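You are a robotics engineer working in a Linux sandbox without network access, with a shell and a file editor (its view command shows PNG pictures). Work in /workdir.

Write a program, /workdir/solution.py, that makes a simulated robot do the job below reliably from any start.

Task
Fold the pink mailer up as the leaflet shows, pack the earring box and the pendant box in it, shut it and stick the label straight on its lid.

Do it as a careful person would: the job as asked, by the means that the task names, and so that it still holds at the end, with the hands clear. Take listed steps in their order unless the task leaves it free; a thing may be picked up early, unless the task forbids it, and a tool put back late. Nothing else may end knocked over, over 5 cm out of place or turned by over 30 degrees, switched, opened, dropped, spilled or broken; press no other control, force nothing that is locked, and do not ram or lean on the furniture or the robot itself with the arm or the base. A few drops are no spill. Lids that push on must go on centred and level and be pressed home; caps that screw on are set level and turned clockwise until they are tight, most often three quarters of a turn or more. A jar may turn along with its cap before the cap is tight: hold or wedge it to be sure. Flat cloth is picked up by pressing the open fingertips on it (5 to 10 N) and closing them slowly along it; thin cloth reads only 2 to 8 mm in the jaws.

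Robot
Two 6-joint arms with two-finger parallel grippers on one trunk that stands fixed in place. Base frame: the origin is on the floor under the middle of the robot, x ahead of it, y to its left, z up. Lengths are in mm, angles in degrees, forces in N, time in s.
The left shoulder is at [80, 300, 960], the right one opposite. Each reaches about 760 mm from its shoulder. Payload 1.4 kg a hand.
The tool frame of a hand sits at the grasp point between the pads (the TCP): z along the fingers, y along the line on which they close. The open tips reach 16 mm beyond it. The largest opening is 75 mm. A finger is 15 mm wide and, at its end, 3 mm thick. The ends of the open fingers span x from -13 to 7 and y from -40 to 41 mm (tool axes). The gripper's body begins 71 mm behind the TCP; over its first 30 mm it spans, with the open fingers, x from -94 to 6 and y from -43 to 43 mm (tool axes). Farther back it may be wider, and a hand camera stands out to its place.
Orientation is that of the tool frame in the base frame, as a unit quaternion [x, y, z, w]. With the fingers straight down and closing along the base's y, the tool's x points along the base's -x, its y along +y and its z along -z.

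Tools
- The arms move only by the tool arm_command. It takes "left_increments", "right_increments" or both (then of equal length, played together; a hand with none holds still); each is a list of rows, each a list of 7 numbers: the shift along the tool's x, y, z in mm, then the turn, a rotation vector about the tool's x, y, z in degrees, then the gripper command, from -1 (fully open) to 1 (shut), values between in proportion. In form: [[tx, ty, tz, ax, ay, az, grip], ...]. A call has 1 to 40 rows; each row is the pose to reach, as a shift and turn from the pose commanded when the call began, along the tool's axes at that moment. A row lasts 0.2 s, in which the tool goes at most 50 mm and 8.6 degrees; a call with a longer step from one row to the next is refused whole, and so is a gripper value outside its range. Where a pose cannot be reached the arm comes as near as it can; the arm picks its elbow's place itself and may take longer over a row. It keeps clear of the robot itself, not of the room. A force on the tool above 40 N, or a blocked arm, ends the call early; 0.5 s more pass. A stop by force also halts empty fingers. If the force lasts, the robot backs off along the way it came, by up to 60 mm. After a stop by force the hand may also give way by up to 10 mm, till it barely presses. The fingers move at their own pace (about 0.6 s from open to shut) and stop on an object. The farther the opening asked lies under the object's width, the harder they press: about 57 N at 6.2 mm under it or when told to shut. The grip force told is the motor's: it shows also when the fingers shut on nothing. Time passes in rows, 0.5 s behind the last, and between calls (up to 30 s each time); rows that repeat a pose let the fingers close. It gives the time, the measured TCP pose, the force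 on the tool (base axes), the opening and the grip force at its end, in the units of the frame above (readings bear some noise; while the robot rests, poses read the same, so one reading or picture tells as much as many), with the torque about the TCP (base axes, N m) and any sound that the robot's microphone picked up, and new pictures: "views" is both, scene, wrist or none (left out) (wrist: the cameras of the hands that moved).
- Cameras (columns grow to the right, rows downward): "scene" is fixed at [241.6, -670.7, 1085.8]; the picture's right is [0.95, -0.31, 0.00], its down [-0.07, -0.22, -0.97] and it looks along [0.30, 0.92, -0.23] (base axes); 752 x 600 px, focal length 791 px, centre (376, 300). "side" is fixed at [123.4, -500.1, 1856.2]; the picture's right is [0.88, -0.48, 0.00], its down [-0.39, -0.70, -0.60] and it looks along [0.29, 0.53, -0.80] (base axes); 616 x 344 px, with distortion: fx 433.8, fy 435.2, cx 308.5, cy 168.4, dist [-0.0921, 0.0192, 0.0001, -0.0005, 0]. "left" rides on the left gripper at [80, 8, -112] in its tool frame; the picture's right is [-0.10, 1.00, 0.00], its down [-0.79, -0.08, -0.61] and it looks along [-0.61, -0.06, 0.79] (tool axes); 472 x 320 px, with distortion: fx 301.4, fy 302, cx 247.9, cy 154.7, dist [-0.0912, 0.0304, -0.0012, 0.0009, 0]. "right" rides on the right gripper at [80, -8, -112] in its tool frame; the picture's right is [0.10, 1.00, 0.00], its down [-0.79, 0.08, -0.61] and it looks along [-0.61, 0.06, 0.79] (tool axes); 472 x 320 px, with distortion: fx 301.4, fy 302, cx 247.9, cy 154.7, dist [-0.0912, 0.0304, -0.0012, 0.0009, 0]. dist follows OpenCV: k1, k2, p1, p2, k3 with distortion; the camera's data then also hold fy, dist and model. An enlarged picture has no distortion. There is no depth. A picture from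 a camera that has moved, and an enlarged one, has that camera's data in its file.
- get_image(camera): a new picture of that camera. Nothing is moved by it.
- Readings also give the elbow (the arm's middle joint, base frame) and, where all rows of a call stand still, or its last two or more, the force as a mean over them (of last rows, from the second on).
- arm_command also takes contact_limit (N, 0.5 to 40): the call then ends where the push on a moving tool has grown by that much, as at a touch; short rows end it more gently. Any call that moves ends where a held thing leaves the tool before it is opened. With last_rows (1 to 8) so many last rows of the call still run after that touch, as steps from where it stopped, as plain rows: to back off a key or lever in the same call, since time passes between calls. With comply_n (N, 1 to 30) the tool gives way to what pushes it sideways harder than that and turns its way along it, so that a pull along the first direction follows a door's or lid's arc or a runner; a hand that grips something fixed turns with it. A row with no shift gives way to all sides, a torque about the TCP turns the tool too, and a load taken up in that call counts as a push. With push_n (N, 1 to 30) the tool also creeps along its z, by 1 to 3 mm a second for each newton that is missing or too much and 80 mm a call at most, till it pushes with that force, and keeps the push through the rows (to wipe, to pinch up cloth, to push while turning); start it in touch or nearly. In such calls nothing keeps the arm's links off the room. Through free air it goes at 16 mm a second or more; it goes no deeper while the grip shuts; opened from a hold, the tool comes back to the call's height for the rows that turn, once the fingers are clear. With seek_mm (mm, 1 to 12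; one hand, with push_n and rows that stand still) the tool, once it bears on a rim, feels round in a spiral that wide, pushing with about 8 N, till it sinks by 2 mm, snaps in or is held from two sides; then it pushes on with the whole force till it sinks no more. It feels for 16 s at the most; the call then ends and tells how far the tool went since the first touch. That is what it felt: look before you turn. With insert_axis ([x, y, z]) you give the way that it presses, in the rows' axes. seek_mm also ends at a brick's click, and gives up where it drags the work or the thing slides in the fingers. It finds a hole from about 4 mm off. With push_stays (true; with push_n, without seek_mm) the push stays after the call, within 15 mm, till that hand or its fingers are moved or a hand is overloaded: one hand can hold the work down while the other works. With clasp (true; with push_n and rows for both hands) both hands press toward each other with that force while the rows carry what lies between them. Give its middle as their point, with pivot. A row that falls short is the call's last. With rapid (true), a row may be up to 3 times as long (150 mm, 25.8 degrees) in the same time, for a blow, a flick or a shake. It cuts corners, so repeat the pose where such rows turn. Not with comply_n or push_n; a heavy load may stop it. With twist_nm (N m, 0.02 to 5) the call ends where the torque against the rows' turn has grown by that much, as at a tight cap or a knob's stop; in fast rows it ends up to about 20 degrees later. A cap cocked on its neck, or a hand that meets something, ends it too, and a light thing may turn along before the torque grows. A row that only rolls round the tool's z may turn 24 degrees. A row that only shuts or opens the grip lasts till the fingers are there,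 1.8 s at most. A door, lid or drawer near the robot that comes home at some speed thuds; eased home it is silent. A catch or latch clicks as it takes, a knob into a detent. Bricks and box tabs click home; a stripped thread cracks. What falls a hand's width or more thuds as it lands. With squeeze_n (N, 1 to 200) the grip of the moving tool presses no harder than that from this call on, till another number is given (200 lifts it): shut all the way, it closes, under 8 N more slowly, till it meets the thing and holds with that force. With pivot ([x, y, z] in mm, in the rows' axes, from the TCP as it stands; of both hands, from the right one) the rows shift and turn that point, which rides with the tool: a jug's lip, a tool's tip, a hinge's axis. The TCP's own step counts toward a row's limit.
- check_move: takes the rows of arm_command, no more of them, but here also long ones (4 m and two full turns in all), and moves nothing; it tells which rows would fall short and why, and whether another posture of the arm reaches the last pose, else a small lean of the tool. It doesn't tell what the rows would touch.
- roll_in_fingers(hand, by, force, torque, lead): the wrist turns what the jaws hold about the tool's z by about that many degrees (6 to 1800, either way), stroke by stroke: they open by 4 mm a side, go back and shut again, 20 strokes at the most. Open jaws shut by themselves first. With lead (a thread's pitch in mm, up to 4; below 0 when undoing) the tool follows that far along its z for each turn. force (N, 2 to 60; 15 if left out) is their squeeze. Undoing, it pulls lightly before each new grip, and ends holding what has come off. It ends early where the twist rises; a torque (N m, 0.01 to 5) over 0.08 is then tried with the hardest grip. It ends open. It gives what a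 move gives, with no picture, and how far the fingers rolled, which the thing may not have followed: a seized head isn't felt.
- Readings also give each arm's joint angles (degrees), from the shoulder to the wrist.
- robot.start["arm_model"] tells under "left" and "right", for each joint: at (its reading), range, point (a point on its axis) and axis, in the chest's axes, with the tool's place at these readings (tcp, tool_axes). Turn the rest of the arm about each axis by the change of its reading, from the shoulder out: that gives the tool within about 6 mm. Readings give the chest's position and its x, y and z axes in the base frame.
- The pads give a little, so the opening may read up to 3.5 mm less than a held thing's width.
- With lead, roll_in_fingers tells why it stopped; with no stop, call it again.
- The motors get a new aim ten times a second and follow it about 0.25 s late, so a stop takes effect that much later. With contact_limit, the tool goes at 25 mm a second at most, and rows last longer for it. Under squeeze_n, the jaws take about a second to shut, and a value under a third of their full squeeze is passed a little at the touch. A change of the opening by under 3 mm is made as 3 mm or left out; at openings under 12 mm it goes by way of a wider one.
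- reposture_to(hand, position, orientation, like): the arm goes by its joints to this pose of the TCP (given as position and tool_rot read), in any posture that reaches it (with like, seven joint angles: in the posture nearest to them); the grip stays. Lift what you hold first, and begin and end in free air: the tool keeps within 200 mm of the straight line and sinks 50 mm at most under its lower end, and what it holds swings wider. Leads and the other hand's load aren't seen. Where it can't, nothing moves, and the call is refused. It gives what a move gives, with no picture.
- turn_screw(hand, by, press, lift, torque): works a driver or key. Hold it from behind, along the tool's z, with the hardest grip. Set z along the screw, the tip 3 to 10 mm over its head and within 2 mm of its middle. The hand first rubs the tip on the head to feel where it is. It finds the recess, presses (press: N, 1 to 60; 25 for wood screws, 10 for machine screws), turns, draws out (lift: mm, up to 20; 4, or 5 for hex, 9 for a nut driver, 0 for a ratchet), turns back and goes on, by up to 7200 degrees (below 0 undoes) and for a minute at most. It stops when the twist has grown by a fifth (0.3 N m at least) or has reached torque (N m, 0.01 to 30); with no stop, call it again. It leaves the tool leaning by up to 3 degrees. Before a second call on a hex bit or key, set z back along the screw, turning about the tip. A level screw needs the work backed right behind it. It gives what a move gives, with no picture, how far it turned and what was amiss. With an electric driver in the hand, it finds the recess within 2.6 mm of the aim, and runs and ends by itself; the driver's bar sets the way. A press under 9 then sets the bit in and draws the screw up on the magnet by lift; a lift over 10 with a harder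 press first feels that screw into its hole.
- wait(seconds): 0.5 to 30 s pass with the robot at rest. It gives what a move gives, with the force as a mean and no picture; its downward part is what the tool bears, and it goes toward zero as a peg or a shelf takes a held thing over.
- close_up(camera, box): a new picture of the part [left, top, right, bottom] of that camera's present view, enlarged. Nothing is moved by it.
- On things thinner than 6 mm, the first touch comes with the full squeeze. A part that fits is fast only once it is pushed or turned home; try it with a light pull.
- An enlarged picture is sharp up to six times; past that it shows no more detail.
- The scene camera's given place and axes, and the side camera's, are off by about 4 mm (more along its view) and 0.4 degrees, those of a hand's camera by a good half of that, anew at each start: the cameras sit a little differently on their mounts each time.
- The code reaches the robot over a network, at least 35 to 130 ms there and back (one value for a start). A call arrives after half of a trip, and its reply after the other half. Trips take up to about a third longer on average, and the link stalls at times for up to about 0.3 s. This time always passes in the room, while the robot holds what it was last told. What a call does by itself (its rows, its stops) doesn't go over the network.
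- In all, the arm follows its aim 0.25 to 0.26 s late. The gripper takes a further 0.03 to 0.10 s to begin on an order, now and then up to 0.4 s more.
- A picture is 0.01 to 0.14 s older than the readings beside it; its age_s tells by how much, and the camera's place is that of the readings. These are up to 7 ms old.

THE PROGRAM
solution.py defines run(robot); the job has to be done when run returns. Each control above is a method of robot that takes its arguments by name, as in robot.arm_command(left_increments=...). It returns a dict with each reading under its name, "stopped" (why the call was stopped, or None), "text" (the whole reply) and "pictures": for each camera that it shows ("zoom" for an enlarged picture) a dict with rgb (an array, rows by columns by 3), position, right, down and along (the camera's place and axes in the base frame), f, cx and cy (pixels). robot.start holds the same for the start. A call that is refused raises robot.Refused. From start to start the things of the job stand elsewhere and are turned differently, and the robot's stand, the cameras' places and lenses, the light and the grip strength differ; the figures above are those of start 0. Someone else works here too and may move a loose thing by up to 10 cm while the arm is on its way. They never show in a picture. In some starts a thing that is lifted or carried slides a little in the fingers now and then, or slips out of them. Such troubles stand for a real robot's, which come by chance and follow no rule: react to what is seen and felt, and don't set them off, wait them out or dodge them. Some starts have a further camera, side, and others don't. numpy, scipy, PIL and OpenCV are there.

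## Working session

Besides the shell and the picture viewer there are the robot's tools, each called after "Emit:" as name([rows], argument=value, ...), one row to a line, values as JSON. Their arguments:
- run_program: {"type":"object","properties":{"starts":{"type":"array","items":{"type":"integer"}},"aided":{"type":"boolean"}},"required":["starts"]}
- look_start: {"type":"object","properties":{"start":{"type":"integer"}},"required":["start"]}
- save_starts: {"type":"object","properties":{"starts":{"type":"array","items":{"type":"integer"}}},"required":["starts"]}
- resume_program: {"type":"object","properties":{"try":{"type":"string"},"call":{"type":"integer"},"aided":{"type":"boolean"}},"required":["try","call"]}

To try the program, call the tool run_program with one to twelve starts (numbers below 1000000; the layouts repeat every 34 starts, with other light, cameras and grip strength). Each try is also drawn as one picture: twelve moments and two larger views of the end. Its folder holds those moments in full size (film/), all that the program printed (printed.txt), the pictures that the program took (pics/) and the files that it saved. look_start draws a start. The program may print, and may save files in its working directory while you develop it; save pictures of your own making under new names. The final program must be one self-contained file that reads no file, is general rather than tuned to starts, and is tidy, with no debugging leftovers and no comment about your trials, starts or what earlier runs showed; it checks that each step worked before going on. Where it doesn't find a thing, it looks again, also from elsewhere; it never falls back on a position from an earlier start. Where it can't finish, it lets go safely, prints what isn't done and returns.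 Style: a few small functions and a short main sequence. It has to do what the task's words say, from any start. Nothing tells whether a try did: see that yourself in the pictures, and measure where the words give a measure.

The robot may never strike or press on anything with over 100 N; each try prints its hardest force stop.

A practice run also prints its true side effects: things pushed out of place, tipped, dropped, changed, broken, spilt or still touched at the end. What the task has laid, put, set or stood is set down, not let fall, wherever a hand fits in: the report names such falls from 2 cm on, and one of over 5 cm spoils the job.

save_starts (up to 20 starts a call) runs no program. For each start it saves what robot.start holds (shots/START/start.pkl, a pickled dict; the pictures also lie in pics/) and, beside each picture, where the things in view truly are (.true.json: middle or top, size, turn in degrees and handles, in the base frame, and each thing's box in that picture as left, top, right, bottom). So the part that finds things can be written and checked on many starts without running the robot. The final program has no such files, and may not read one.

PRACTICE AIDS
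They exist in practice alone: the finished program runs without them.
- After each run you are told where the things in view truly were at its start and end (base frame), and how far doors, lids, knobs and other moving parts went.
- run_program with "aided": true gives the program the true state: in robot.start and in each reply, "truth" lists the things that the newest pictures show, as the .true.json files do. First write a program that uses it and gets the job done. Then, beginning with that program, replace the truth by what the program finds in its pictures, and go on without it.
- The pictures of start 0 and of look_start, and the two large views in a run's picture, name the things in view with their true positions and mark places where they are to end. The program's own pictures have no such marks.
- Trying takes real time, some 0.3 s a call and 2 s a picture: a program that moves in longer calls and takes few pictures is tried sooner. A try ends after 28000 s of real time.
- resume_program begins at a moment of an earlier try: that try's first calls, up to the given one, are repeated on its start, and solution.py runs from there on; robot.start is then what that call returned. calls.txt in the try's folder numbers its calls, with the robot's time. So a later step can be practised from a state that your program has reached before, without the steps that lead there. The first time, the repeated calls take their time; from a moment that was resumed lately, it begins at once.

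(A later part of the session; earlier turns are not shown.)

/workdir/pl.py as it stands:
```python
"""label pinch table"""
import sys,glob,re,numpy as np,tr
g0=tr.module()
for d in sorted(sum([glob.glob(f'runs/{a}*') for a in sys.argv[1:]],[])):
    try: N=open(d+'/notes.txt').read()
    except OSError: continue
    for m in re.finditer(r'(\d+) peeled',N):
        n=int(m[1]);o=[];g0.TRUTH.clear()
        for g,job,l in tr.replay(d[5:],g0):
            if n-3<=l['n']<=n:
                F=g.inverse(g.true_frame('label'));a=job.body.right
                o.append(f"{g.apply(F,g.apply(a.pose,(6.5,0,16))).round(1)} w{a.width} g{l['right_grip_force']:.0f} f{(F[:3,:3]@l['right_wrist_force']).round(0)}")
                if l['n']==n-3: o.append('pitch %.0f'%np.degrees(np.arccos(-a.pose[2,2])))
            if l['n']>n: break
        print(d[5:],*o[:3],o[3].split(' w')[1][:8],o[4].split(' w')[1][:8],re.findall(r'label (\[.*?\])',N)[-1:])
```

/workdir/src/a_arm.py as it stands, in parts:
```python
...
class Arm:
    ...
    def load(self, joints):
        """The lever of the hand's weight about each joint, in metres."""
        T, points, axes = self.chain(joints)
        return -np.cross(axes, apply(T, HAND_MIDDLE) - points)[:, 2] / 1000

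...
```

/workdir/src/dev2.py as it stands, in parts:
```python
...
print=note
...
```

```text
truly, parts that move: pink mailer right outer wall turns from 90 (shut) to 0 (open) degrees: -0 at the start, -0.2 to 89.7 on the way, 89.5 at the end; pink mailer right wall top turns from 90 (shut) to 0 (open) degrees: -0 at the start, -0 to 100.7 on the way, 88.7 at the end; pink mailer right back ear turns from 90 (shut) to 0 (open) degrees: 0 at the start, 0 to 172 on the way, 89.5 at the end; pink mailer right front ear turns from 90 (shut) to 0 (open) degrees: -0 at the start, -77.9 to 172.1 on the way, 89.4 at the end; pink mailer left back ear turns from 90 (shut) to 0 (open) degrees: 0 at the start, -0.5 to 172 on the way, 89.5 at the end; pink mailer right inner wall turns from 90 (shut) to 0 (open) degrees: -0 at the start, -0 to 104.1 on the way, 90.6 at the end; pink mailer left inner wall turns from 90 (shut) to 0 (open) degrees: -0 at the start, -0 to 104.8 on the way, 90.6 at the end; pink mailer left wall top turns from 90 (shut) to 0 (open) degrees: -0 at the start, -0 to 102.2 on the way, 88.7 at the end
403 DONE

start 59: the program ran to its end; ended at 1035 s after 396 calls; force stops 0; side effects: none; picture: runs/106_start59/film.png
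truly, at the start (base frame, mm): pink mailer middle [483.0, 71.0, 741.0], turned -99.0 degrees; earring box middle [491.0, 302.0, 750.0], turned -65.0 degrees; pink mailer inside top [487.0, 71.0, 742.0], turned -99.0 degrees; pendant box middle [603.0, 193.0, 750.0], turned -32.0 degrees; label middle [470.0, -285.0, 802.0], turned -112.0 degrees; pink mailer right front ear middle [391.0, -16.0, 741.0], turned to -0.0 degrees (shut 90.0, open 0.0); brass spacer bead middle [475.0, 590.0, 744.0], turned -90.0 degrees; pen finial middle [475.0, 500.0, 747.0], turned -90.0 degrees; brass spacer bead middle [485.0, 430.0, 744.0], turned -90.0 degrees; pink mailer right inner wall middle [457.0, -99.0, 741.0], turned to -0.0 degrees (shut 90.0, open 0.0); pink mailer right wall top middle [462.0, -68.0, 741.0], turned to -0.0 degrees (shut 90.0, open 0.0); pink mailer front wall middle [405.0, 84.0, 741.0], turned to 0.0 degrees (shut 90.0, open 0.0); pink mailer right outer wall middle [466.0, -37.0, 741.0], turned to -0.0 degrees (shut 90.0, open 0.0); daisy clay bead middle [485.0, 370.0, 748.0], turned -90.0 degrees; marble pen holder middle [585.0, 530.0, 761.0], turned -90.0 degrees; pink clay bead middle [555.0, 430.0, 746.0], turned -90.0 degrees
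truly, at the end (base frame, mm): pink mailer middle [408.0, 21.0, 741.0], turned -106.0 degrees; earring box middle [411.0, 55.0, 751.0], turned 164.0 degrees; pink mailer inside top [412.0, 20.0, 742.0], turned -106.0 degrees; pendant box middle [399.0, -7.0, 751.0], turned -106.0 degrees; label middle [405.0, -1.0, 798.0], turned -107.0 degrees; pink mailer right wall top middle [387.0, -55.0, 799.0], turned to 89.3 degrees (shut 90.0, open 0.0); label stand middle [472.0, -286.0, 771.0], turned -112.0 degrees; pink mailer right outer wall middle [386.0, -57.0, 770.0], turned to 89.5 degrees (shut 90.0, open 0.0); pink mailer left wall top middle [429.0, 97.0, 799.0], turned to 88.5 degrees (shut 90.0, open 0.0); pink mailer left front ear middle [401.0, 105.0, 769.0], turned to 89.4 degrees (shut 90.0, open 0.0); pink mailer right front ear middle [359.0, -47.0, 769.0], turned to 89.4 degrees (shut 90.0, open 0.0); pink mailer right inner wall middle [387.0, -52.0, 771.0], turned to 90.0 degrees (shut 90.0, open 0.0); pink mailer right lid wing middle [388.0, -48.0, 775.0], turned to 91.3 degrees (shut 90.0, open 0.0); pink mailer right back ear middle [414.0, -62.0, 768.0], turned to 89.5 degrees (shut 90.0, open 0.0); pink mailer left outer wall middle [429.0, 99.0, 770.0], turned to 89.5 degrees (shut 90.0, open 0.0); pink mailer left lid wing middle [427.0, 92.0, 775.0], turned to 89.0 degrees (shut 90.0, open 0.0)
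truly, parts that move: pink mailer right front ear turns from 90 (shut) to 0 (open) degrees: -0 at the start, -75.9 to 172.1 on the way, 89.4 at the end; pink mailer right inner wall turns from 90 (shut) to 0 (open) degrees: -0 at the start, -0 to 101.5 on the way, 90 at the end; pink mailer right wall top turns from 90 (shut) to 0 (open) degrees: -0 at the start, -0 to 103 on the way, 89.3 at the end; pink mailer front wall turns from 90 (shut) to 0 (open) degrees: 0 at the start, 0 to 163 on the way, 89.3 at the end; pink mailer right outer wall turns from 90 (shut) to 0 (open) degrees: -0 at the start, -1.3 to 90.4 on the way, 89.5 at the end; pink mailer left front ear turns from 90 (shut) to 0 (open) degrees: -0 at the start, -75.9 to 172.1 on the way, 89.4 at the end; pink mailer left inner wall turns from 90 (shut) to 0 (open) degrees: -0 at the start, -0 to 104.6 on the way, 90.8 at the end; pink mailer left wall top turns from 90 (shut) to 0 (open) degrees: -0 at the start, -0 to 101 on the way, 88.5 at the end
396 DONE

start 60: the program ran to its end; ended at 954 s after 362 calls; force stops 0; side effects: none; picture: runs/106_start60/film.png
truly, at the start (base frame, mm): pink mailer middle [485.0, -81.0, 741.0], turned -76.0 degrees; earring box middle [471.0, 241.0, 749.0], turned -131.0 degrees; pink mailer inside top [489.0, -80.0, 742.0], turned -76.0 degrees; pendant box middle [616.0, 203.0, 749.0], turned -37.0 degrees; label middle [456.0, -356.0, 802.0], turned -87.0 degrees; pink mailer front wall middle [407.0, -100.0, 741.0], turned to 0.0 degrees (shut 90.0, open 0.0); pink mailer left inner wall middle [444.0, 86.0, 741.0], turned to -0.0 degrees (shut 90.0, open 0.0); pink mailer left wall top middle [451.0, 57.0, 741.0],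 turned to -0.0 degrees (shut 90.0, open 0.0); pink mailer left front ear middle [385.0, -1.0, 741.0], turned to -0.0 degrees (shut 90.0, open 0.0); pink mailer right front ear middle [432.0, -197.0, 741.0], turned to -0.0 degrees (shut 90.0, open 0.0); pink mailer left outer wall middle [459.0, 26.0, 741.0], turned to -0.0 degrees (shut 90.0, open 0.0); daisy clay bead middle [485.0, 320.0, 748.0], turned -90.0 degrees; pink mailer right outer wall middle [511.0, -188.0, 741.0], turned to -0.0 degrees (shut 90.0, open 0.0); pink mailer left back ear middle [537.0, 36.0, 741.0], turned to 0.0 degrees (shut 90.0, open 0.0); pink mailer right wall top middle [518.0, -218.0, 741.0], turned to -0.0 degrees (shut 90.0, open 0.0); white clay bead middle [555.0, 320.0, 745.0], turned -90.0 degrees
truly, at the end (base frame, mm): pink mailer middle [418.0, -25.0, 741.0], turned -78.0 degrees; earring box middle [414.0, 12.0, 751.0], turned -79.0 degrees; pink mailer inside top [422.0, -24.0, 742.0], turned -78.0 degrees; pendant box middle [424.0, -54.0, 751.0], turned -79.0 degrees; label middle [424.0, -47.0, 798.0], turned -79.0 degrees; pink mailer left wall top middle [403.0, 53.0, 799.0], turned to 88.4 degrees (shut 90.0, open 0.0); label stand middle [458.0, -356.0, 771.0], turned -87.0 degrees; pink mailer right wall top middle [434.0, -102.0, 799.0], turned to 88.7 degrees (shut 90.0, open 0.0); pink mailer right front ear middle [406.0, -107.0, 769.0], turned to 89.4 degrees (shut 90.0, open 0.0); pink mailer left outer wall middle [402.0, 55.0, 770.0], turned to 89.5 degrees (shut 90.0, open 0.0); pink mailer left front ear middle [374.0, 47.0, 769.0], turned to 89.4 degrees (shut 90.0, open 0.0); pink mailer left inner wall middle [403.0, 50.0, 771.0], turned to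 90.9 degrees (shut 90.0, open 0.0); pink mailer left lid wing middle [404.0, 46.0, 775.0], turned to 90.8 degrees (shut 90.0, open 0.0); pink mailer left back ear middle [430.0, 58.0, 768.0], turned to 89.5 degrees (shut 90.0, open 0.0); pink mailer right outer wall middle [434.0, -104.0, 770.0], turned to 89.5 degrees (shut 90.0, open 0.0); pink mailer right lid wing middle [433.0, -96.0, 775.0], turned to 89.0 degrees (shut 90.0, open 0.0)
truly, parts that move: pink mailer front wall turns from 90 (shut) to 0 (open) degrees: 0 at the start, 0 to 164.2 on the way, 89.4 at the end; pink mailer left inner wall turns from 90 (shut) to 0 (open) degrees: -0 at the start, -0 to 105.9 on the way, 90.9 at the end; pink mailer left wall top turns from 90 (shut) to 0 (open) degrees: -0 at the start, -0 to 100.4 on the way, 88.4 at the end; pink mailer left front ear turns from 90 (shut) to 0 (open) degrees: -0 at the start, -74 to 172.1 on the way, 89.4 at the end; pink mailer right front ear turns from 90 (shut) to 0 (open) degrees: -0 at the start, -74 to 172.1 on the way, 89.4 at the end; pink mailer left outer wall turns from 90 (shut) to 0 (open) degrees: -0 at the start, -1.1 to 90.4 on the way, 89.5 at the end; pink mailer right outer wall turns from 90 (shut) to 0 (open) degrees: -0 at the start, -0 to 89.7 on the way, 89.5 at the end; pink mailer left back ear turns from 90 (shut) to 0 (open) degrees: 0 at the start, -1.9 to 172 on the way, 89.5 at the end
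362 DONE

start 61: the program ran to its end; ended at 943 s after 358 calls; force stops 0; side effects: none; picture: runs/106_start61/film.png
truly, at the start (base frame, mm): pink mailer middle [403.0, 132.0, 741.0], turned -57.0 degrees; earring box middle [505.0, 365.0, 749.0], turned -135.0 degrees; pink mailer inside top [406.0, 134.0, 742.0], turned -57.0 degrees; pendant box middle [631.0, 223.0, 751.0], turned -27.0 degrees; label middle [577.0, -230.0, 802.0], turned -109.0 degrees; pink mailer left inner wall middle [310.0, 277.0, 741.0], turned to -0.0 degrees (shut 90.0, open 0.0); pink mailer left wall top middle [327.0, 251.0, 741.0], turned to -0.0 degrees (shut 90.0, open 0.0); pink mailer left back ear middle [414.0, 259.0, 741.0], turned to 0.0 degrees (shut 90.0, open 0.0); pink mailer left outer wall middle [343.0, 225.0, 741.0], turned to -0.0 degrees (shut 90.0, open 0.0); pink mailer front wall middle [336.0, 89.0, 741.0], turned to 0.0 degrees (shut 90.0, open 0.0); daisy clay bead middle [435.0, 420.0, 748.0], turned -90.0 degrees; pink mailer right front ear middle [391.0, 5.0, 741.0], turned to -0.0 degrees (shut 90.0, open 0.0); pink mailer left lid wing middle [487.0, 297.0, 741.0], turned to 0.0 degrees (shut 90.0, open 0.0); pink mailer left front ear middle [283.0, 174.0, 741.0], turned to -0.0 degrees (shut 90.0, open 0.0); pink mailer back wall middle [470.0, 175.0, 741.0], turned to -0.0 degrees (shut 90.0, open 0.0); white clay bead middle [505.0, 420.0, 745.0], turned -90.0 degrees
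truly, at the end (base frame, mm): pink mailer middle [395.0, 36.0, 741.0], turned -101.0 degrees; earring box middle [402.0, 75.0, 751.0], turned -101.0 degrees; pink mailer inside top [399.0, 35.0, 742.0], turned -101.0 degrees; pendant box middle [388.0, 7.0, 751.0], turned -104.0 degrees; label middle [396.0, 13.0, 798.0], turned -101.0 degrees; pink mailer right wall top middle [380.0, -42.0, 799.0], turned to 89.2 degrees (shut 90.0, open 0.0); pink mailer left wall top middle [409.0, 113.0, 799.0], turned to 88.9 degrees (shut 90.0, open 0.0); pink mailer left front ear middle [381.0, 118.0, 769.0], turned to 89.4 degrees (shut 90.0, open 0.0); pink mailer right outer wall middle [380.0, -44.0, 770.0], turned to 89.5 degrees (shut 90.0, open 0.0); pink mailer right front ear middle [352.0, -36.0, 769.0], turned to 89.4 degrees (shut 90.0, open 0.0); pink mailer right inner wall middle [381.0, -39.0, 771.0], turned to 90.1 degrees (shut 90.0, open 0.0); pink mailer right lid wing middle [382.0, -35.0, 775.0], turned to 91.6 degrees (shut 90.0, open 0.0); pink mailer left outer wall middle [410.0, 115.0, 770.0], turned to 89.5 degrees (shut 90.0, open 0.0); pink mailer right back ear middle [408.0, -47.0, 768.0], turned to 89.5 degrees (shut 90.0, open 0.0); pink mailer left lid wing middle [408.0, 107.0, 775.0], turned to 89.0 degrees (shut 90.0, open 0.0); pink mailer left inner wall middle [409.0, 110.0, 771.0], turned to 90.4 degrees (shut 90.0, open 0.0)
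truly, parts that move: pink mailer left inner wall turns from 90 (shut) to 0 (open) degrees: -0 at the start, -0 to 101.4 on the way, 90.4 at the end; pink mailer left wall top turns from 90 (shut) to 0 (open) degrees: -0 at the start, -0 to 101.2 on the way, 88.9 at the end; pink mailer left back ear turns from 90 (shut) to 0 (open) degrees: 0 at the start, 0 to 172 on the way, 89.5 at the end; pink mailer left outer wall turns from 90 (shut) to 0 (open) degrees: -0 at the start, -0.5 to 90.4 on the way, 89.5 at the end; pink mailer front wall turns from 90 (shut) to 0 (open) degrees: 0 at the start, 0 to 163 on the way, 89.3 at the end; pink mailer right front ear turns from 90 (shut) to 0 (open) degrees: -0 at the start, -75.8 to 172.1 on the way, 89.4 at the end; pink mailer left lid wing turns from 90 (shut) to 0 (open) degrees: 0 at the start, 0 to 172.1 on the way, 89 at the end; pink mailer left front ear turns from 90 (shut) to 0 (open) degrees: -0 at the start, -75.8 to 172.1 on the way, 89.4 at the end
358 DONE

start 63: the program ran to its end; ended at 1053 s after 398 calls; force stops 0; side effects: none; picture: runs/106_start63/film.png
truly, at the start (base frame, mm): pink mailer middle [480.0, 143.0, 741.0], turned -84.0 degrees; earring box middle [500.0, 354.0, 751.0], turned -122.0 degrees; pink mailer inside top [484.0, 144.0, 742.0], turned -84.0 degrees; pendant box middle [628.0, 347.0, 749.0], turned -169.0 degrees; label middle [713.0, -234.0, 802.0], turned -120.0 degrees; pink mailer right front ear middle [413.0, 34.0, 741.0], turned to -0.0 degrees (shut 90.0, open 0.0); pink mailer front wall middle [401.0, 134.0, 741.0], turned to -0.0 degrees (shut 90.0, open 0.0); pink mailer right wall top middle [496.0, 3.0, 741.0], turned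 to 0.0 degrees (shut 90.0, open 0.0); pink mailer right outer wall middle [492.0, 34.0, 741.0], turned to -0.0 degrees (shut 90.0, open 0.0); pink mailer right inner wall middle [499.0, -28.0, 741.0], turned to 0.0 degrees (shut 90.0, open 0.0); pen finial middle [525.0, 550.0, 747.0], turned -90.0 degrees; brass spacer bead middle [525.0, 640.0, 744.0], turned -90.0 degrees; pink mailer left front ear middle [391.0, 234.0, 741.0], turned to -0.0 degrees (shut 90.0, open 0.0); brass spacer bead middle [535.0, 480.0, 744.0], turned -90.0 degrees; pink mailer right back ear middle [569.0, 52.0, 741.0], turned to 0.0 degrees (shut 90.0, open 0.0); daisy clay bead middle [535.0, 420.0, 748.0], turned -90.0 degrees
truly, at the end (base frame, mm): pink mailer middle [486.0, 110.0, 741.0], turned -62.0 degrees; earring box middle [466.0, 142.0, 751.0], turned -62.0 degrees; pink mailer inside top [490.0, 112.0, 742.0], turned -62.0 degrees; pendant box middle [497.0, 84.0, 751.0], turned -63.0 degrees; label middle [499.0, 87.0, 798.0], turned -62.0 degrees; pink mailer left wall top middle [449.0, 180.0, 799.0], turned to 88.5 degrees (shut 90.0, open 0.0); daisy clay bead middle [535.0, 420.0, 748.0], turned -90.0 degrees; pink mailer left back ear middle [474.0, 193.0, 768.0], turned to 89.5 degrees (shut 90.0, open 0.0); pink mailer left outer wall middle [448.0, 182.0, 770.0], turned to 89.5 degrees (shut 90.0, open 0.0); pink mailer left inner wall middle [450.0, 177.0, 771.0], turned to 90.8 degrees (shut 90.0, open 0.0); pink mailer left lid wing middle [452.0, 174.0, 775.0], turned to 91.1 degrees (shut 90.0, open 0.0); pink mailer right front ear middle [497.0, 27.0, 769.0], turned to 89.4 degrees (shut 90.0, open 0.0); pink mailer left front ear middle [424.0, 166.0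, 769.0], turned to 89.4 degrees (shut 90.0, open 0.0); pink mailer right wall top middle [523.0, 41.0, 799.0], turned to 88.1 degrees (shut 90.0, open 0.0); brass spacer bead middle [535.0, 480.0, 744.0], turned -90.0 degrees; pink mailer right outer wall middle [524.0, 39.0, 770.0], turned to 89.5 degrees (shut 90.0, open 0.0)
truly, parts that move: pink mailer right front ear turns from 90 (shut) to 0 (open) degrees: -0 at the start, -75.3 to 172.1 on the way, 89.4 at the end; pink mailer front wall turns from 90 (shut) to 0 (open) degrees: -0 at the start, -0 to 162.8 on the way, 89.4 at the end; pink mailer right wall top turns from 90 (shut) to 0 (open) degrees: 0 at the start, 0 to 100.3 on the way, 88.1 at the end; pink mailer right outer wall turns from 90 (shut) to 0 (open) degrees: -0 at the start, -0.1 to 90.3 on the way, 89.5 at the end; pink mailer right inner wall turns from 90 (shut) to 0 (open) degrees: 0 at the start, 0 to 105.5 on the way, 91.2 at the end; pink mailer left front ear turns from 90 (shut) to 0 (open) degrees: -0 at the start, -75.3 to 172.1 on the way, 89.4 at the end; pink mailer right back ear turns from 90 (shut) to 0 (open) degrees: 0 at the start, -0.1 to 172 on the way, 89.5 at the end; pink mailer left inner wall turns from 90 (shut) to 0 (open) degrees: -0 at the start, -0 to 101.9 on the way, 90.8 at the end
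398 DONE

start 64: the program ran to its end; ended at 1033 s after 396 calls; force stops 0; side effects: none; picture: runs/106_start64/film.png
truly, at the start (base frame, mm): pink mailer middle [523.0, -67.0, 741.0], turned 62.0 degrees; earring box middle [315.0, 206.0, 749.0], turned 134.0 degrees; pink mailer inside top [519.0, -65.0, 742.0], turned 62.0 degrees; pendant box middle [408.0, 213.0, 749.0], turned -4.0 degrees; label middle [315.0, -288.0, 802.0], turned -97.0 degrees; pink mailer tuck flap middle [317.0, 45.0, 741.0], turned to -0.0 degrees (shut 90.0, open 0.0); pink mailer left lid wing middle [338.0, -73.0, 741.0], turned to 0.0 degrees (shut 90.0, open 0.0); label stand middle [317.0, -289.0, 771.0], turned -97.0 degrees; pink mailer left back ear middle [406.0, -118.0, 741.0], turned to 0.0 degrees (shut 90.0, open 0.0); pink mailer lid middle [383.0, 9.0, 741.0], turned to -0.0 degrees (shut 90.0, open 0.0); pink mailer right lid wing middle [427.0, 92.0, 741.0], turned to 0.0 degrees (shut 90.0, open 0.0); pink mailer left inner wall middle [441.0, -218.0, 741.0], turned to -0.0 degrees (shut 90.0, open 0.0); pink mailer left wall top middle [456.0, -191.0, 741.0], turned to -0.0 degrees (shut 90.0, open 0.0); pink mailer left outer wall middle [471.0, -163.0, 741.0], turned to -0.0 degrees (shut 90.0, open 0.0); pink mailer back wall middle [452.0, -29.0, 741.0], turned to -0.0 degrees (shut 90.0, open 0.0); pink mailer right back ear middle [502.0, 59.0, 741.0], turned to 0.0 degrees (shut 90.0, open 0.0)
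truly, at the end (base frame, mm): pink mailer middle [403.0, 35.0, 741.0], turned -94.0 degrees; earring box middle [404.0, 73.0, 751.0], turned 176.0 degrees; pink mailer inside top [407.0, 35.0, 742.0], turned -94.0 degrees; pendant box middle [400.0, 6.0, 751.0], turned 83.0 degrees; label middle [403.0, 15.0, 799.0], turned -93.0 degrees; label stand middle [317.0, -289.0, 771.0], turned -97.0 degrees; daisy clay bead middle [385.0, 320.0, 748.0], turned -90.0 degrees; brass spacer bead middle [385.0, 380.0, 744.0], turned -90.0 degrees; pink mailer right wall top middle [397.0, -43.0, 799.0], turned to 88.3 degrees (shut 90.0, open 0.0); white clay bead middle [455.0, 320.0, 745.0], turned -90.0 degrees; pink mailer left wall top middle [409.0, 114.0, 799.0], turned to 87.3 degrees (shut 90.0, open 0.0); pink mailer left front ear middle [380.0, 116.0, 769.0], turned to 89.4 degrees (shut 90.0, open 0.0); pink mailer right front ear middle [368.0, -41.0, 769.0], turned to 89.4 degrees (shut 90.0, open 0.0); pink mailer right outer wall middle [397.0, -45.0, 770.0], turned to 89.5 degrees (shut 90.0, open 0.0); pink mailer right inner wall middle [397.0, -40.0, 771.0], turned to 91.0 degrees (shut 90.0, open 0.0); pink mailer right lid wing middle [397.0, -37.0, 775.0], turned to 90.8 degrees (shut 90.0, open 0.0)
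truly, parts that move: pink mailer tuck flap turns from 90 (shut) to 0 (open) degrees: -0 at the start, -0.1 to 125.5 on the way, 88.3 at the end; pink mailer left lid wing turns from 90 (shut) to 0 (open) degrees: 0 at the start, -1.2 to 172.1 on the way, 89 at the end; pink mailer left back ear turns from 90 (shut) to 0 (open) degrees: 0 at the start, 0 to 172 on the way, 89.5 at the end; pink mailer lid turns from 90 (shut) to 0 (open) degrees: -0 at the start, -37.3 to 91.3 on the way, 91.3 at the end; pink mailer right lid wing turns from 90 (shut) to 0 (open) degrees: 0 at the start, 0 to 172.1 on the way, 90.8 at the end; pink mailer left inner wall turns from 90 (shut) to 0 (open) degrees: -0 at the start, -0 to 104.5 on the way, 92 at the end; pink mailer left wall top turns from 90 (shut) to 0 (open) degrees: -0 at the start, -0 to 100.5 on the way, 87.3 at the end; pink mailer left outer wall turns from 90 (shut) to 0 (open) degrees: -0 at the start, -0.1 to 90.4 on the way, 89.5 at the end
396 DONE

start 66: the program ran to its end; ended at 923 s after 363 calls; force stops 0; side effects: none; picture: runs/106_start66/film.png
truly, at the start (base frame, mm): pink mailer middle [452.0, 23.0, 741.0], turned -75.0 degrees; earring box middle [407.0, 331.0, 749.0], turned 74.0 degrees; pink mailer inside top [456.0, 24.0, 742.0], turned -75.0 degrees; pendant box middle [513.0, 278.0, 749.0], turned 46.0 degrees; label middle [621.0, -153.0, 802.0], turned -105.0 degrees; pink mailer left inner wall middle [408.0, 190.0, 741.0], turned to -0.0 degrees (shut 90.0, open 0.0); pink mailer left wall top middle [416.0, 160.0, 741.0], turned to -0.0 degrees (shut 90.0, open 0.0); pink mailer front wall middle [375.0, 3.0, 741.0], turned to 0.0 degrees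 (shut 90.0, open 0.0); pink mailer left outer wall middle [424.0, 130.0, 741.0], turned to -0.0 degrees (shut 90.0, open 0.0); pink mailer right front ear middle [402.0, -94.0, 741.0], turned to -0.0 degrees (shut 90.0, open 0.0); pink mailer left front ear middle [351.0, 101.0, 741.0], turned to -0.0 degrees (shut 90.0, open 0.0); pink mailer left back ear middle [502.0, 141.0, 741.0], turned to 0.0 degrees (shut 90.0, open 0.0); daisy clay bead middle [435.0, 420.0, 748.0], turned -90.0 degrees; pink mailer right outer wall middle [480.0, -83.0, 741.0], turned to -0.0 degrees (shut 90.0, open 0.0); pink mailer right wall top middle [488.0, -113.0, 741.0], turned to -0.0 degrees (shut 90.0, open 0.0); white clay bead middle [505.0, 420.0, 745.0], turned -90.0 degrees
truly, at the end (base frame, mm): pink mailer middle [408.0, 7.0, 741.0], turned -77.0 degrees; pink mailer inside top [412.0, 8.0, 742.0], turned -77.0 degrees; pendant box middle [413.0, -22.0, 751.0], turned 100.0 degrees; label middle [413.0, -18.0, 798.0], turned -77.0 degrees; pink mailer left wall top middle [391.0, 84.0, 799.0], turned to 88.2 degrees (shut 90.0, open 0.0); pink mailer right wall top middle [426.0, -70.0, 799.0], turned to 89.7 degrees (shut 90.0, open 0.0); pink mailer left outer wall middle [391.0, 86.0, 770.0], turned to 89.5 degrees (shut 90.0, open 0.0); pink mailer left front ear middle [363.0, 77.0, 769.0], turned to 89.4 degrees (shut 90.0, open 0.0); pink mailer right front ear middle [397.0, -76.0, 769.0], turned to 89.4 degrees (shut 90.0, open 0.0); pink mailer left inner wall middle [392.0, 81.0, 771.0], turned to 91.1 degrees (shut 90.0, open 0.0); pink mailer left lid wing middle [393.0, 77.0, 775.0], turned to 90.8 degrees (shut 90.0, open 0.0); pink mailer left back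 ear middle [419.0, 90.0, 768.0], turned to 89.5 degrees (shut 90.0, open 0.0); black clay slug middle [435.0, -370.0, 747.0], turned -90.0 degrees; pink mailer right outer wall middle [426.0, -72.0, 770.0], turned to 89.5 degrees (shut 90.0, open 0.0); pink mailer right lid wing middle [424.0, -64.0, 775.0], turned to 89.0 degrees (shut 90.0, open 0.0); pink mailer right inner wall middle [425.0, -67.0, 771.0], turned to 89.6 degrees (shut 90.0, open 0.0)
truly, parts that move: pink mailer left inner wall turns from 90 (shut) to 0 (open) degrees: -0 at the start, -0 to 102 on the way, 91.1 at the end; pink mailer left wall top turns from 90 (shut) to 0 (open) degrees: -0 at the start, -0 to 100.2 on the way, 88.2 at the end; pink mailer front wall turns from 90 (shut) to 0 (open) degrees: 0 at the start, 0 to 162.4 on the way, 89.4 at the end; pink mailer left outer wall turns from 90 (shut) to 0 (open) degrees: -0 at the start, -0 to 90.4 on the way, 89.5 at the end; pink mailer right front ear turns from 90 (shut) to 0 (open) degrees: -0 at the start, -74.3 to 172.1 on the way, 89.4 at the end; pink mailer left front ear turns from 90 (shut) to 0 (open) degrees: -0 at the start, -74.3 to 172.1 on the way, 89.4 at the end; pink mailer left back ear turns from 90 (shut) to 0 (open) degrees: 0 at the start, 0 to 172 on the way, 89.5 at the end; pink mailer right outer wall turns from 90 (shut) to 0 (open) degrees: -0 at the start, -0.1 to 89.7 on the way, 89.5 at the end
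363 DONE
```

```bash
cd /workdir; python ns.py 106; python ns.py 106 55; python pl.py 106
```

```text
== 106_start48 47 calibrated 0.94 | 73 crease a back ear: the ear slipped off the fingertip | 87 crease a back ear: the ear slipped off the fingertip | 101 crease a back ear: the ear slipped off the fingertip | 180 err [-2.5 0.7 -0.7] | 245 err [-2.8 1.3 -0.1] | 397 DONE
== 106_start52 47 calibrated 0.96 | 255 astray: 6.8 | 339 stopped in row 5 (right hand): the held thing left the tool; the commanded pose is now | 357 DONE
== 106_start53 47 calibrated 0.96 | 371 DONE
== 106_start54 47 calibrated 0.96 | 51 put the earring box aside: the left fingers stand 28.8 mm apart | 386 DONE
== 106_start55 47 calibrated 0.92 | 88 SHORT left row 25 (row 25: the arm would meet the robot's body; short by 11.0 mm and 0. | 100 astray: 12.5 | 104 astray: 6.6 | 109 stand the front wall up: the pictures do not show it done | 141 SHORT left row 4 (row 4: the arm would meet the other arm; short by 10.0 mm and 1.0 de | 144 SHORT left row 2 (row 2: the arm would meet the other arm; short by 6.0 mm and 1.0 deg | 144 stand the front wall up: the arm cannot get there | 146 SHORT left row 1 (row 1: the arm would meet the other arm; short by 8.0 mm and 0.0 deg | 146 stand the front wall up: the arm cannot get there | 149 SHORT right row 2 (row 2: the arm would meet the other arm; short by 4.0 mm and 1.0 de | 150 SHORT right row 1 (row 1: the arm would meet the other arm; short by 23.0 mm and 1.0 d | 150 stand the front wall up: the arm cannot get there | 150 GAVE UP stand the front wall up
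== 106_start57 47 calibrated 0.98 | 385 stopped in row 4 (right hand): the held thing left the tool; the commanded pose is now | 403 DONE
== 106_start59 47 calibrated 0.95 | 247 pack the earring box: the left fingers stand 39.1 mm apart | 396 DONE
== 106_start60 47 calibrated 0.95 | 362 DONE
== 106_start61 47 calibrated 0.94 | 330 astray: 6.9 | 340 stopped in row 5 (right hand): the held thing left the tool; the commanded pose is now | 358 DONE
== 106_start63 47 calibrated 0.96 | 398 DONE
== 106_start64 47 calibrated 0.97 | 396 DONE
== 106_start66 47 calibrated 0.96 | 51 put the pendant box aside: the left fingers stand 37.7 mm apart | 363 DONE
== 106_start55 47 calibrated 0.92 | M350,26,-66 | 52 crease a back ear 0.05 [1, 22, 1, 1, 25, 36, 42] | 56 edge [47.2 -2.2 -0.1] | 57 pried [37.4 -1.5 30.3] rBE39 | 60 arc 67 0.5 [18.4 -0.8 34.6] rBE73 | 61 arc 102 0.5 [-10.8 2.1 39.8] rBE110 | 62 arc 125 0.5 [-22.5 -0.9 29.6] rBE132 | 63 arc 160 0.5 [-35.3 -3.7 11.2] rBE166 | 64 flat [-35.1 -5.7 4.9] rBE172 | rBE96 | 72 room here 20.61 best 0.00 of 1000 | 72 slide right [351. 26. -65.] [396. 86. -85.] | rBE90 M393,86,-86 | 85 stand the front wall up 0.20 [-1, 15] | 87 held 0.6 [76.1 38.3 1.5] M394,89,-86 | 88 SHORT left row 25 (row 25: the arm would meet the robot's body; short by 11.0 mm and 0.0 degrees) | 91 under [51.1 -3. 15.9] F7 rFE3 rBE98 rO7 rW5 M398,85,-88 | 92 arc 67 0.5 [10.3 0.7 63.] F0 rBE91 rO0 rW1 | 93 arc 102 0.5 [-24.6 -2.6 65.6] | 94 arc 125 0.5 [-37.7 -2.8 55.] | 95 arc 160 0.9 [-41.1 -8. 23.9] | 96 flat [-27.9 -13.5 1.7] | 100 astray: 12.5 | 101 now 6.5 | 104 astray: 6.6 | 105 now 6.6 | 109 stand the front wall up: the pictures do not show it done | 118 room here 0.21 best 0.00 of 527 | 118 slide left [397. 86. -87.] [382. 71. -112.] | M384,74,-113 | 131 stand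 the front wall up 0.00 [-1, 27] | 133 held 0.3 [78.2 41.7 1.8] | 137 under [50.1 0.3 4.9] F6 rBE95 rO3 M387,69,-116 | 138 arc 67 2.1 [40.2 -3.5 32.4] F26 B3 rBE99 rO6 M391,69,-118 | 139 arc 102 2.1 [-16.2 -0.6 50.5] F97 rBE93 rO1 | 140 arc 125 2.1 [-36.6 -0.3 43.2] F122 | 141 SHORT left row 4 (row 4: the arm would meet the other arm; short by 10.0 mm and 1.0 degrees) F135 rFE0 | 141 arc 160 3.5 [-45.2 0.4 36.] | 142 flat [-55.3 1.9 21.1] F154 lFE-38 rFE-38 | 144 SHORT left row 2 (row 2: the arm would meet the other arm; short by 6.0 mm and 1.0 degrees) lFE-51 rFE-51 | 144 stand the front wall up: the arm cannot get there | 146 SHORT left row 1 (row 1: the arm would meet the other arm; short by 8.0 mm and 0.0 degrees) | 146 stand the front wall up: the arm cannot get there | 149 SHORT right row 2 (row 2: the arm would meet the other arm; short by 4.0 mm and 1.0 degrees) F93 lFE-38 rFE-38 | 150 SHORT right row 1 (row 1: the arm would meet the other arm; short by 23.0 mm and 1.0 degrees) B0 rBE87 M394,72,-119 | 150 stand the front wall up: the arm cannot get there | 150 GAVE UP stand the front wall up
106_start48 [ 11.5 -26.3  63.7] w25.9 g0 f[ 3. -4.  2.] pitch 52 [ 12.1 -30.   72.2] w0.4 g14 f[ 1. -1.  2.] 0.4 g14  0.4 g13  ['[ 0.3  6.  -1. ]']
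106_start52 [ 11.6 -28.3  60.3] w14.0 g10 f[-2. -6.  6.] pitch 35 [ 10.7 -27.3  76.3] w0.3 g51 f[-0. -0. -1.] 0.3 g51  0.3 g51  ['[2.6 4.5 1. ]']
106_start53 [  8.4 -22.1  64.9] w29.1 g0 f[ 0. -3.  0.] pitch 47 [  8.  -23.5  69.7] w0.3 g42 f[ 2. -3.  2.] 0.3 g41  0.3 g41  ['[1.9 2.7 1. ]']
106_start54 [ 11.2 -21.3  64.3] w26.5 g0 f[ 0. -4.  0.] pitch 36 [ 11.8 -22.4  72.8] w0.4 g10 f[-1. -4.  4.] 0.4 g11  0.4 g11  ['[2.1 0.5 1. ]']
106_start57 [ -8.5 -29.1  62.8] w12.2 g5 f[-1. -5.  4.] pitch 36 [ -7.3 -28.8  74.9] w0.3 g5 f[ 1. -0. -3.] 0.7 g5 f 0.7 g6 f ['[-1.2  1.3 -1. ]']
106_start59 [ 12.1 -24.5  64.6] w26.0 g0 f[ 1. -3.  2.] pitch 47 [ 12.4 -28.2  60.5] w11.5 g8 f[ 2. -7.  5.] 0.3 g31  0.3 g31  ['[-0.   3.2 -1. ]']
106_start60 [ 10.6 -21.   63.6] w27.9 g0 f[-0. -3.  2.] pitch 47 [ 12.6 -21.   68.3] w0.6 g0 f[-1. -2.  2.] 0.6 g0 f 0.6 g0 f ['[ 0.8  1.3 -1. ]']
106_start61 [  9.3 -25.5  58.8] w10.9 g7 f[ 1. -7.  5.] pitch 46 [  9.4 -25.3  72.5] w0.2 g52 f[ 0. -1. -2.] 0.2 g52  0.2 g52  ['[ 0.4  5.4 -0. ]']
106_start63 [ 12.5 -25.1  65.6] w28.3 g0 f[ 5. -7.  2.] pitch 47 [ 12.2 -27.8  73.9] w0.2 g46 f[ 0. -2.  1.] 0.2 g47  0.2 g46  ['[4.4 0.7 0. ]']
106_start64 [ 12.8 -22.   63.4] w26.6 g0 f[ 1. -3.  0.] pitch 39 [ 12.3 -23.9  74. ] w0.3 g29 f[-0. -4.  7.] 0.3 g29  0.3 g29  ['[-2.   1.4  1. ]']
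106_start66 [  8.1 -25.1  64.7] w26.0 g0 f[ 3. -4.  2.] pitch 47 [  7.7 -25.2  69.1] w0.3 g43 f[ 1. -3.  4.] 0.3 g44  0.3 g44  ['[ 3.5 -0.8 -0. ]']
```

View /workdir/runs/106_start55/film.png

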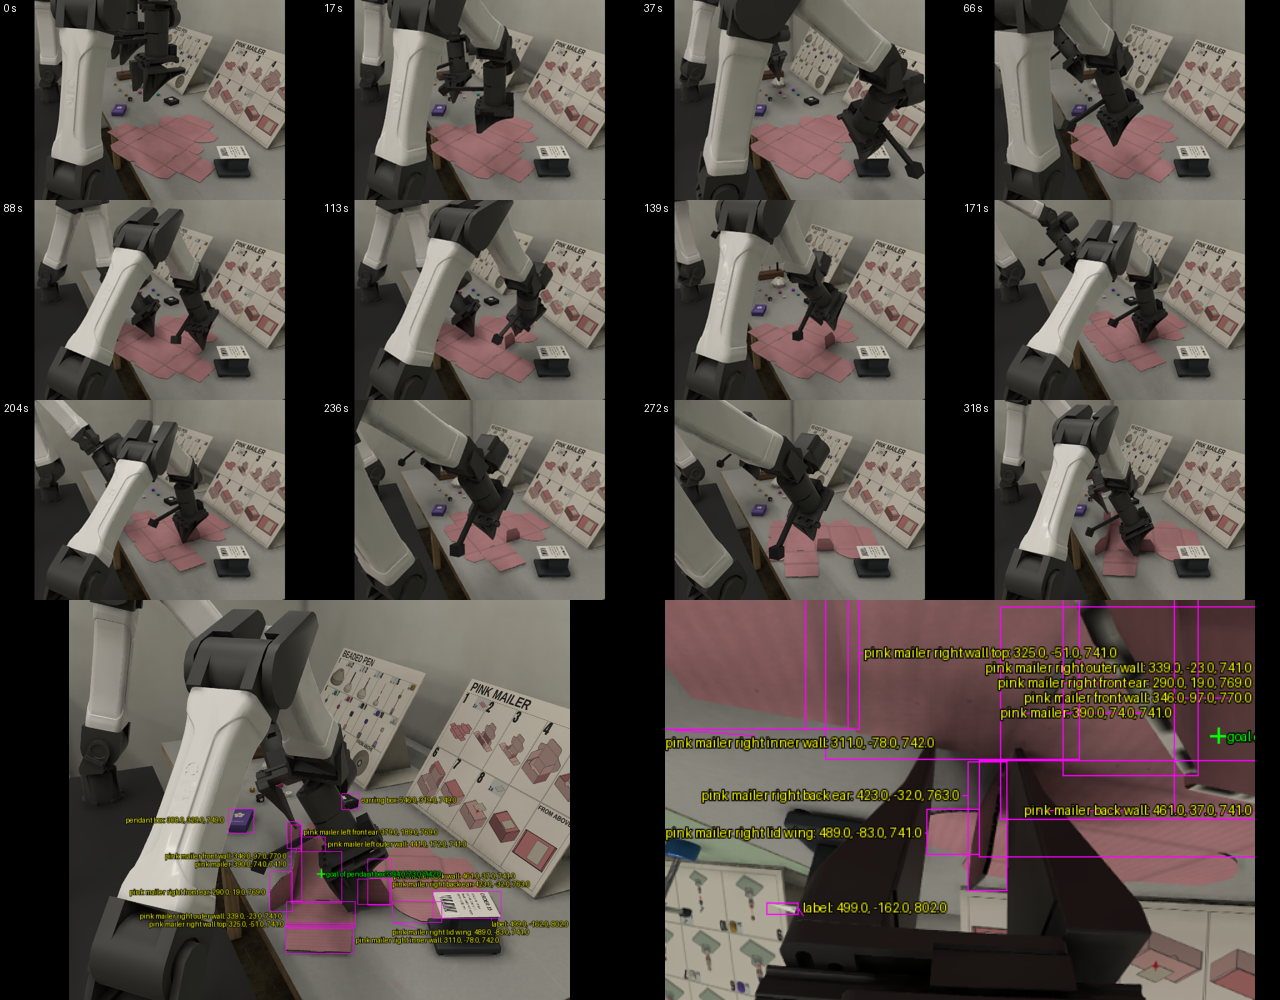

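```bash
cd /workdir && cat tr.py; python tr.py 106_start55 86 106 | cut -c1-260
```

```text
"""python tr.py RUN from to : fingertips in the true mailer frame per call"""
import sys,pickle,types,glob,numpy as np,build
def module():
    mod=types.ModuleType('sol');sys.modules['sol']=mod;exec(compile(build.source(),'solution.py','exec'),mod.__dict__);return mod
def replay(d,g=None):
    g=g or module();L=pickle.load(open(f'runs/{d}/log.pkl','rb'));C=pickle.load(open(f'runs/{d}/check.pkl','rb'))
    job=g.Job(types.SimpleNamespace(start=dict(pickle.load(open('shots/9/start.pkl','rb')),**L[0])));g.LOG.append({'n':0})
    for l in L[1:]:
        for t in l.get('truth',[]): g.TRUTH[t['name'].replace('pink mailer ','')]=t
        k=[k for k in C if k<=l['n']]
        if 'left_joint angles' in l: job.body.hear(l)
        if k: f=g.Room.furnish;g.Room.furnish=lambda *a:0;g.restore(job,dict(C[max(k)],arms=l['state']));g.Room.furnish=f;yield g,job,l
if __name__=='__main__':
    for g,job,l in replay(sys.argv[1]):
        b=g.brief()
        if int(sys.argv[2])<=l['n']<=int(sys.argv[3]):
            F=g.inverse(g.true_frame(*sys.argv[4:]))
            print(l['n'],l['call'][:3],*[f"{a.name[0]}{g.apply(F,a.fingertip).round(1)} want{g.apply(F,a.at.point).round(0)} w{a.width} g{l[a.name+'_grip_force']} f{(F[:3,:3]@l[a.name+'_wrist_force']).round(0)}" for a in job.body.arms if a.name+'_increments' in l['kw']],b,l.get('stopped') or '')
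86 arm r[73.6 40.7 13.1] want[77. 42. 11.] w24.3 g0.0 f[1. 1. 2.]  
87 arm r[78.3 37.5  1.5] want[80. 41.  1.] w0.6 g57.9 f[ 1. -2.  7.] M394,89,-86 
88 arm l[ -26.8 -129.1   18.9] want[ -26. -129.    7.] w0.0 g44.3 f[-0.  0.  4.]  
89 arm r[78.3 37.6 28.3] want[78. 36. 28.] w0.6 g58.2 f[ 5. -7.  0.] rBE87 M399,87,-85 
90 arm l[ -31.8 -108.3   18. ] want[ -30. -106.    7.] w0.0 g44.6 f[-2. -3.  2.]  
91 arm r[77.9 36.8  1.8] want[74. 40.  1.] w0.6 g58.1 f[-2.  4.  9.] F7 rFE3 rBE98 rO7 rW5 M398,85,-88 
92 arm l[-25.8 -69.5  63. ] want[-26. -82.  43.] w0.0 g44.2 f[ 0. -2. -3.] F0 rBE91 rO0 rW1 
93 arm l[-31.3 -34.9  65.6] want[-28. -50.  46.] w0.0 g44.8 f[-0. -4.  0.]  
94 arm l[-32.7 -21.2  55. ] want[-29. -32.  39.] w0.0 g44.7 f[-2. -4.  2.]  
95 arm l[-38.1 -18.1  23.9] want[-30. -14.  16.] w0.0 g44.5 f[-1. -2.  2.]  
96 arm l[-42.9 -30.5   1.7] want[-30. -15.   4.] w0.0 g44.7 f[-2. -3.  3.]  
97 wai  
98 arm l[-27.5 -87.   73. ] want[-27. -86.  61.] w0.0 g45.0 f[ 1.  3. -1.]  
99 arm l[-79.7 -87.5  98.5] want[-77. -89.  86.] w0.0 g44.3 f[ 3.  1. -0.]  
100 arm l[-245.3  -75.9  162.4] want[-244.  -75.  150.] w0.0 g44.8 f[ 3. -2. -2.]  
101 rep  
102 arm r[75.3 40.8  3.3] want[75. 39.  1.] w32.3 g0.1 f[-0.  1. -2.]  
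103 arm r[76.2 33.5 78.7] want[75. 33. 80.] w32.3 g0.1 f[ 0.  1. -2.]  
104 arm l[-244.7  -74.6  156.5] want[-244.  -75.  150.] w0.0 g44.4 f[ 1. -1.  2.]  
105 rep  
106 arm r[237.  -93.3 150.4] want[236. -95. 150.] w0.0 g44.5 f[-3.  3.  1.]  
```

```bash
cd /workdir && python tr.py 106_start55 131 150 | cut -c1-260; python - <<'EOF'
import pickle
L=pickle.load(open('/workdir/runs/106_start55/log.pkl','rb'))
for l in L:
    if l['n'] in (88,101,141,144): print(l['n'],l['call'],[ (k,len(v)) for k,v in l['kw'].items() if 'incr' in k],[x for x in l['text'].split('\n') if not x.startswith(('left_','right_','chest','truth'))][:5])
EOF
```

```text
131 get  
132 arm r[74.4 40.4 12.2] want[77. 44. 11.] w25.9 g0.1 f[0. 0. 2.]  
133 arm r[78.  40.4  1.8] want[77. 43.  1.] w0.3 g56.8 f[1. 1. 6.] M385,74,-113 
134 arm l[ -26.7 -132.5    4.3] want[ -29. -130.    7.] w0.0 g43.3 f[ 0. -0.  2.]  
135 arm r[77.7 40.8 24.9] want[77. 39. 28.] w0.3 g56.5 f[ 0. -0. -2.] M393,72,-115 
136 arm l[ -24.1 -107.1    8.1] want[ -25. -108.    7.] w0.0 g43.2 f[ 1. -2.  2.]  
137 arm r[79.2 38.3  0.1] want[71. 43.  1.] w0.3 g55.7 f[-2. -1. 16.] F6 rBE95 rO3 M387,69,-116 
138 arm l[ -26.7 -103.1   32.4] want[-25. -85.  43.] w0.0 g43.8 f[-1. -6. -1.] F26 B3 rBE99 rO6 M391,69,-118 
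139 arm l[-28.4 -47.5  50.5] want[-27. -54.  46.] w0.0 g43.7 f[ 1. -5.  1.] F97 rBE93 rO1 
140 arm l[-30.  -27.3  43.2] want[-29. -37.  39.] w0.0 g43.0 f[ 2. -5.  2.] F122 
141 arm l[-30.4 -18.4  36. ] want[-30. -19.  16.] w0.0 g43.8 f[ 1. -3.  3.] F135 rFE0 
142 arm l[-29.6  -8.4  21.1] want[-30. -21.   4.] w0.0 g43.8 f[ 0. -3. 13.] F154 lFE-38 rFE-38 
143 wai F162 lFE-72 rFE-72 
144 arm l[-32.6 -11.6  22.6] want[-24. -92.  61.] w0.0 g43.6 f[ 0.  1. -1.] F153 lFE-51 rFE-51 
145 arm l[-31.5 -28.7  34.5] want[-34. -20.  38.] w29.8 g0.1 f[-1.  2. -1.]  
146 arm l[-31.2 -28.1  34.6] want[-49. -31.  91.] w29.8 g0.0 f[ 0.  1. -0.]  
147 arm l[-33.  -31.6  33.4] want[-32. -28.  35.] w41.9 g0.1 f[-1.  1. -0.]  
148 arm l[-49.6 -37.7  92.3] want[-47. -38.  89.] w41.9 g0.1 f[ 2.  0. -3.] F93 lFE-38 rFE-38 
149 arm r[79.9 37.  -0. ] want[72. 40.  1.] w0.3 g56.4 f[ 0. -1. 13.]  
150 arm r[91.3 41.7  0.6] want[76. 28. 58.] w29.8 g0.0 f[ 1. -0. 14.] B0 rBE87 M394,72,-119 
88 arm_command [('left_increments', 26)] ['time_s: 177.0', "left hand out of reach, approached as far as the arm can: row 25 (row 25: the arm would meet the robot's body; short by 11.0 mm and 0.0 degrees)", "left joints allow a turn about the tool's z of: [0.0, -30.0]"]
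101 reposture_to [] ['time_s: 209.6']
141 arm_command [('left_increments', 6)] ['time_s: 302.7', 'left hand out of reach, approached as far as the arm can: row 4 (row 4: the arm would meet the other arm; short by 10.0 mm and 1.0 degrees)', "left joints allow a turn about the tool's z of: [20.0, 0.0]"]
144 arm_command [('left_increments', 15)] ['time_s: 310.1', 'left hand out of reach, approached as far as the arm can: row 2 (row 2: the arm would meet the other arm; short by 6.0 mm and 1.0 degrees)', "left joints allow a turn about the tool's z of: [20.0, 0.0]"]
```

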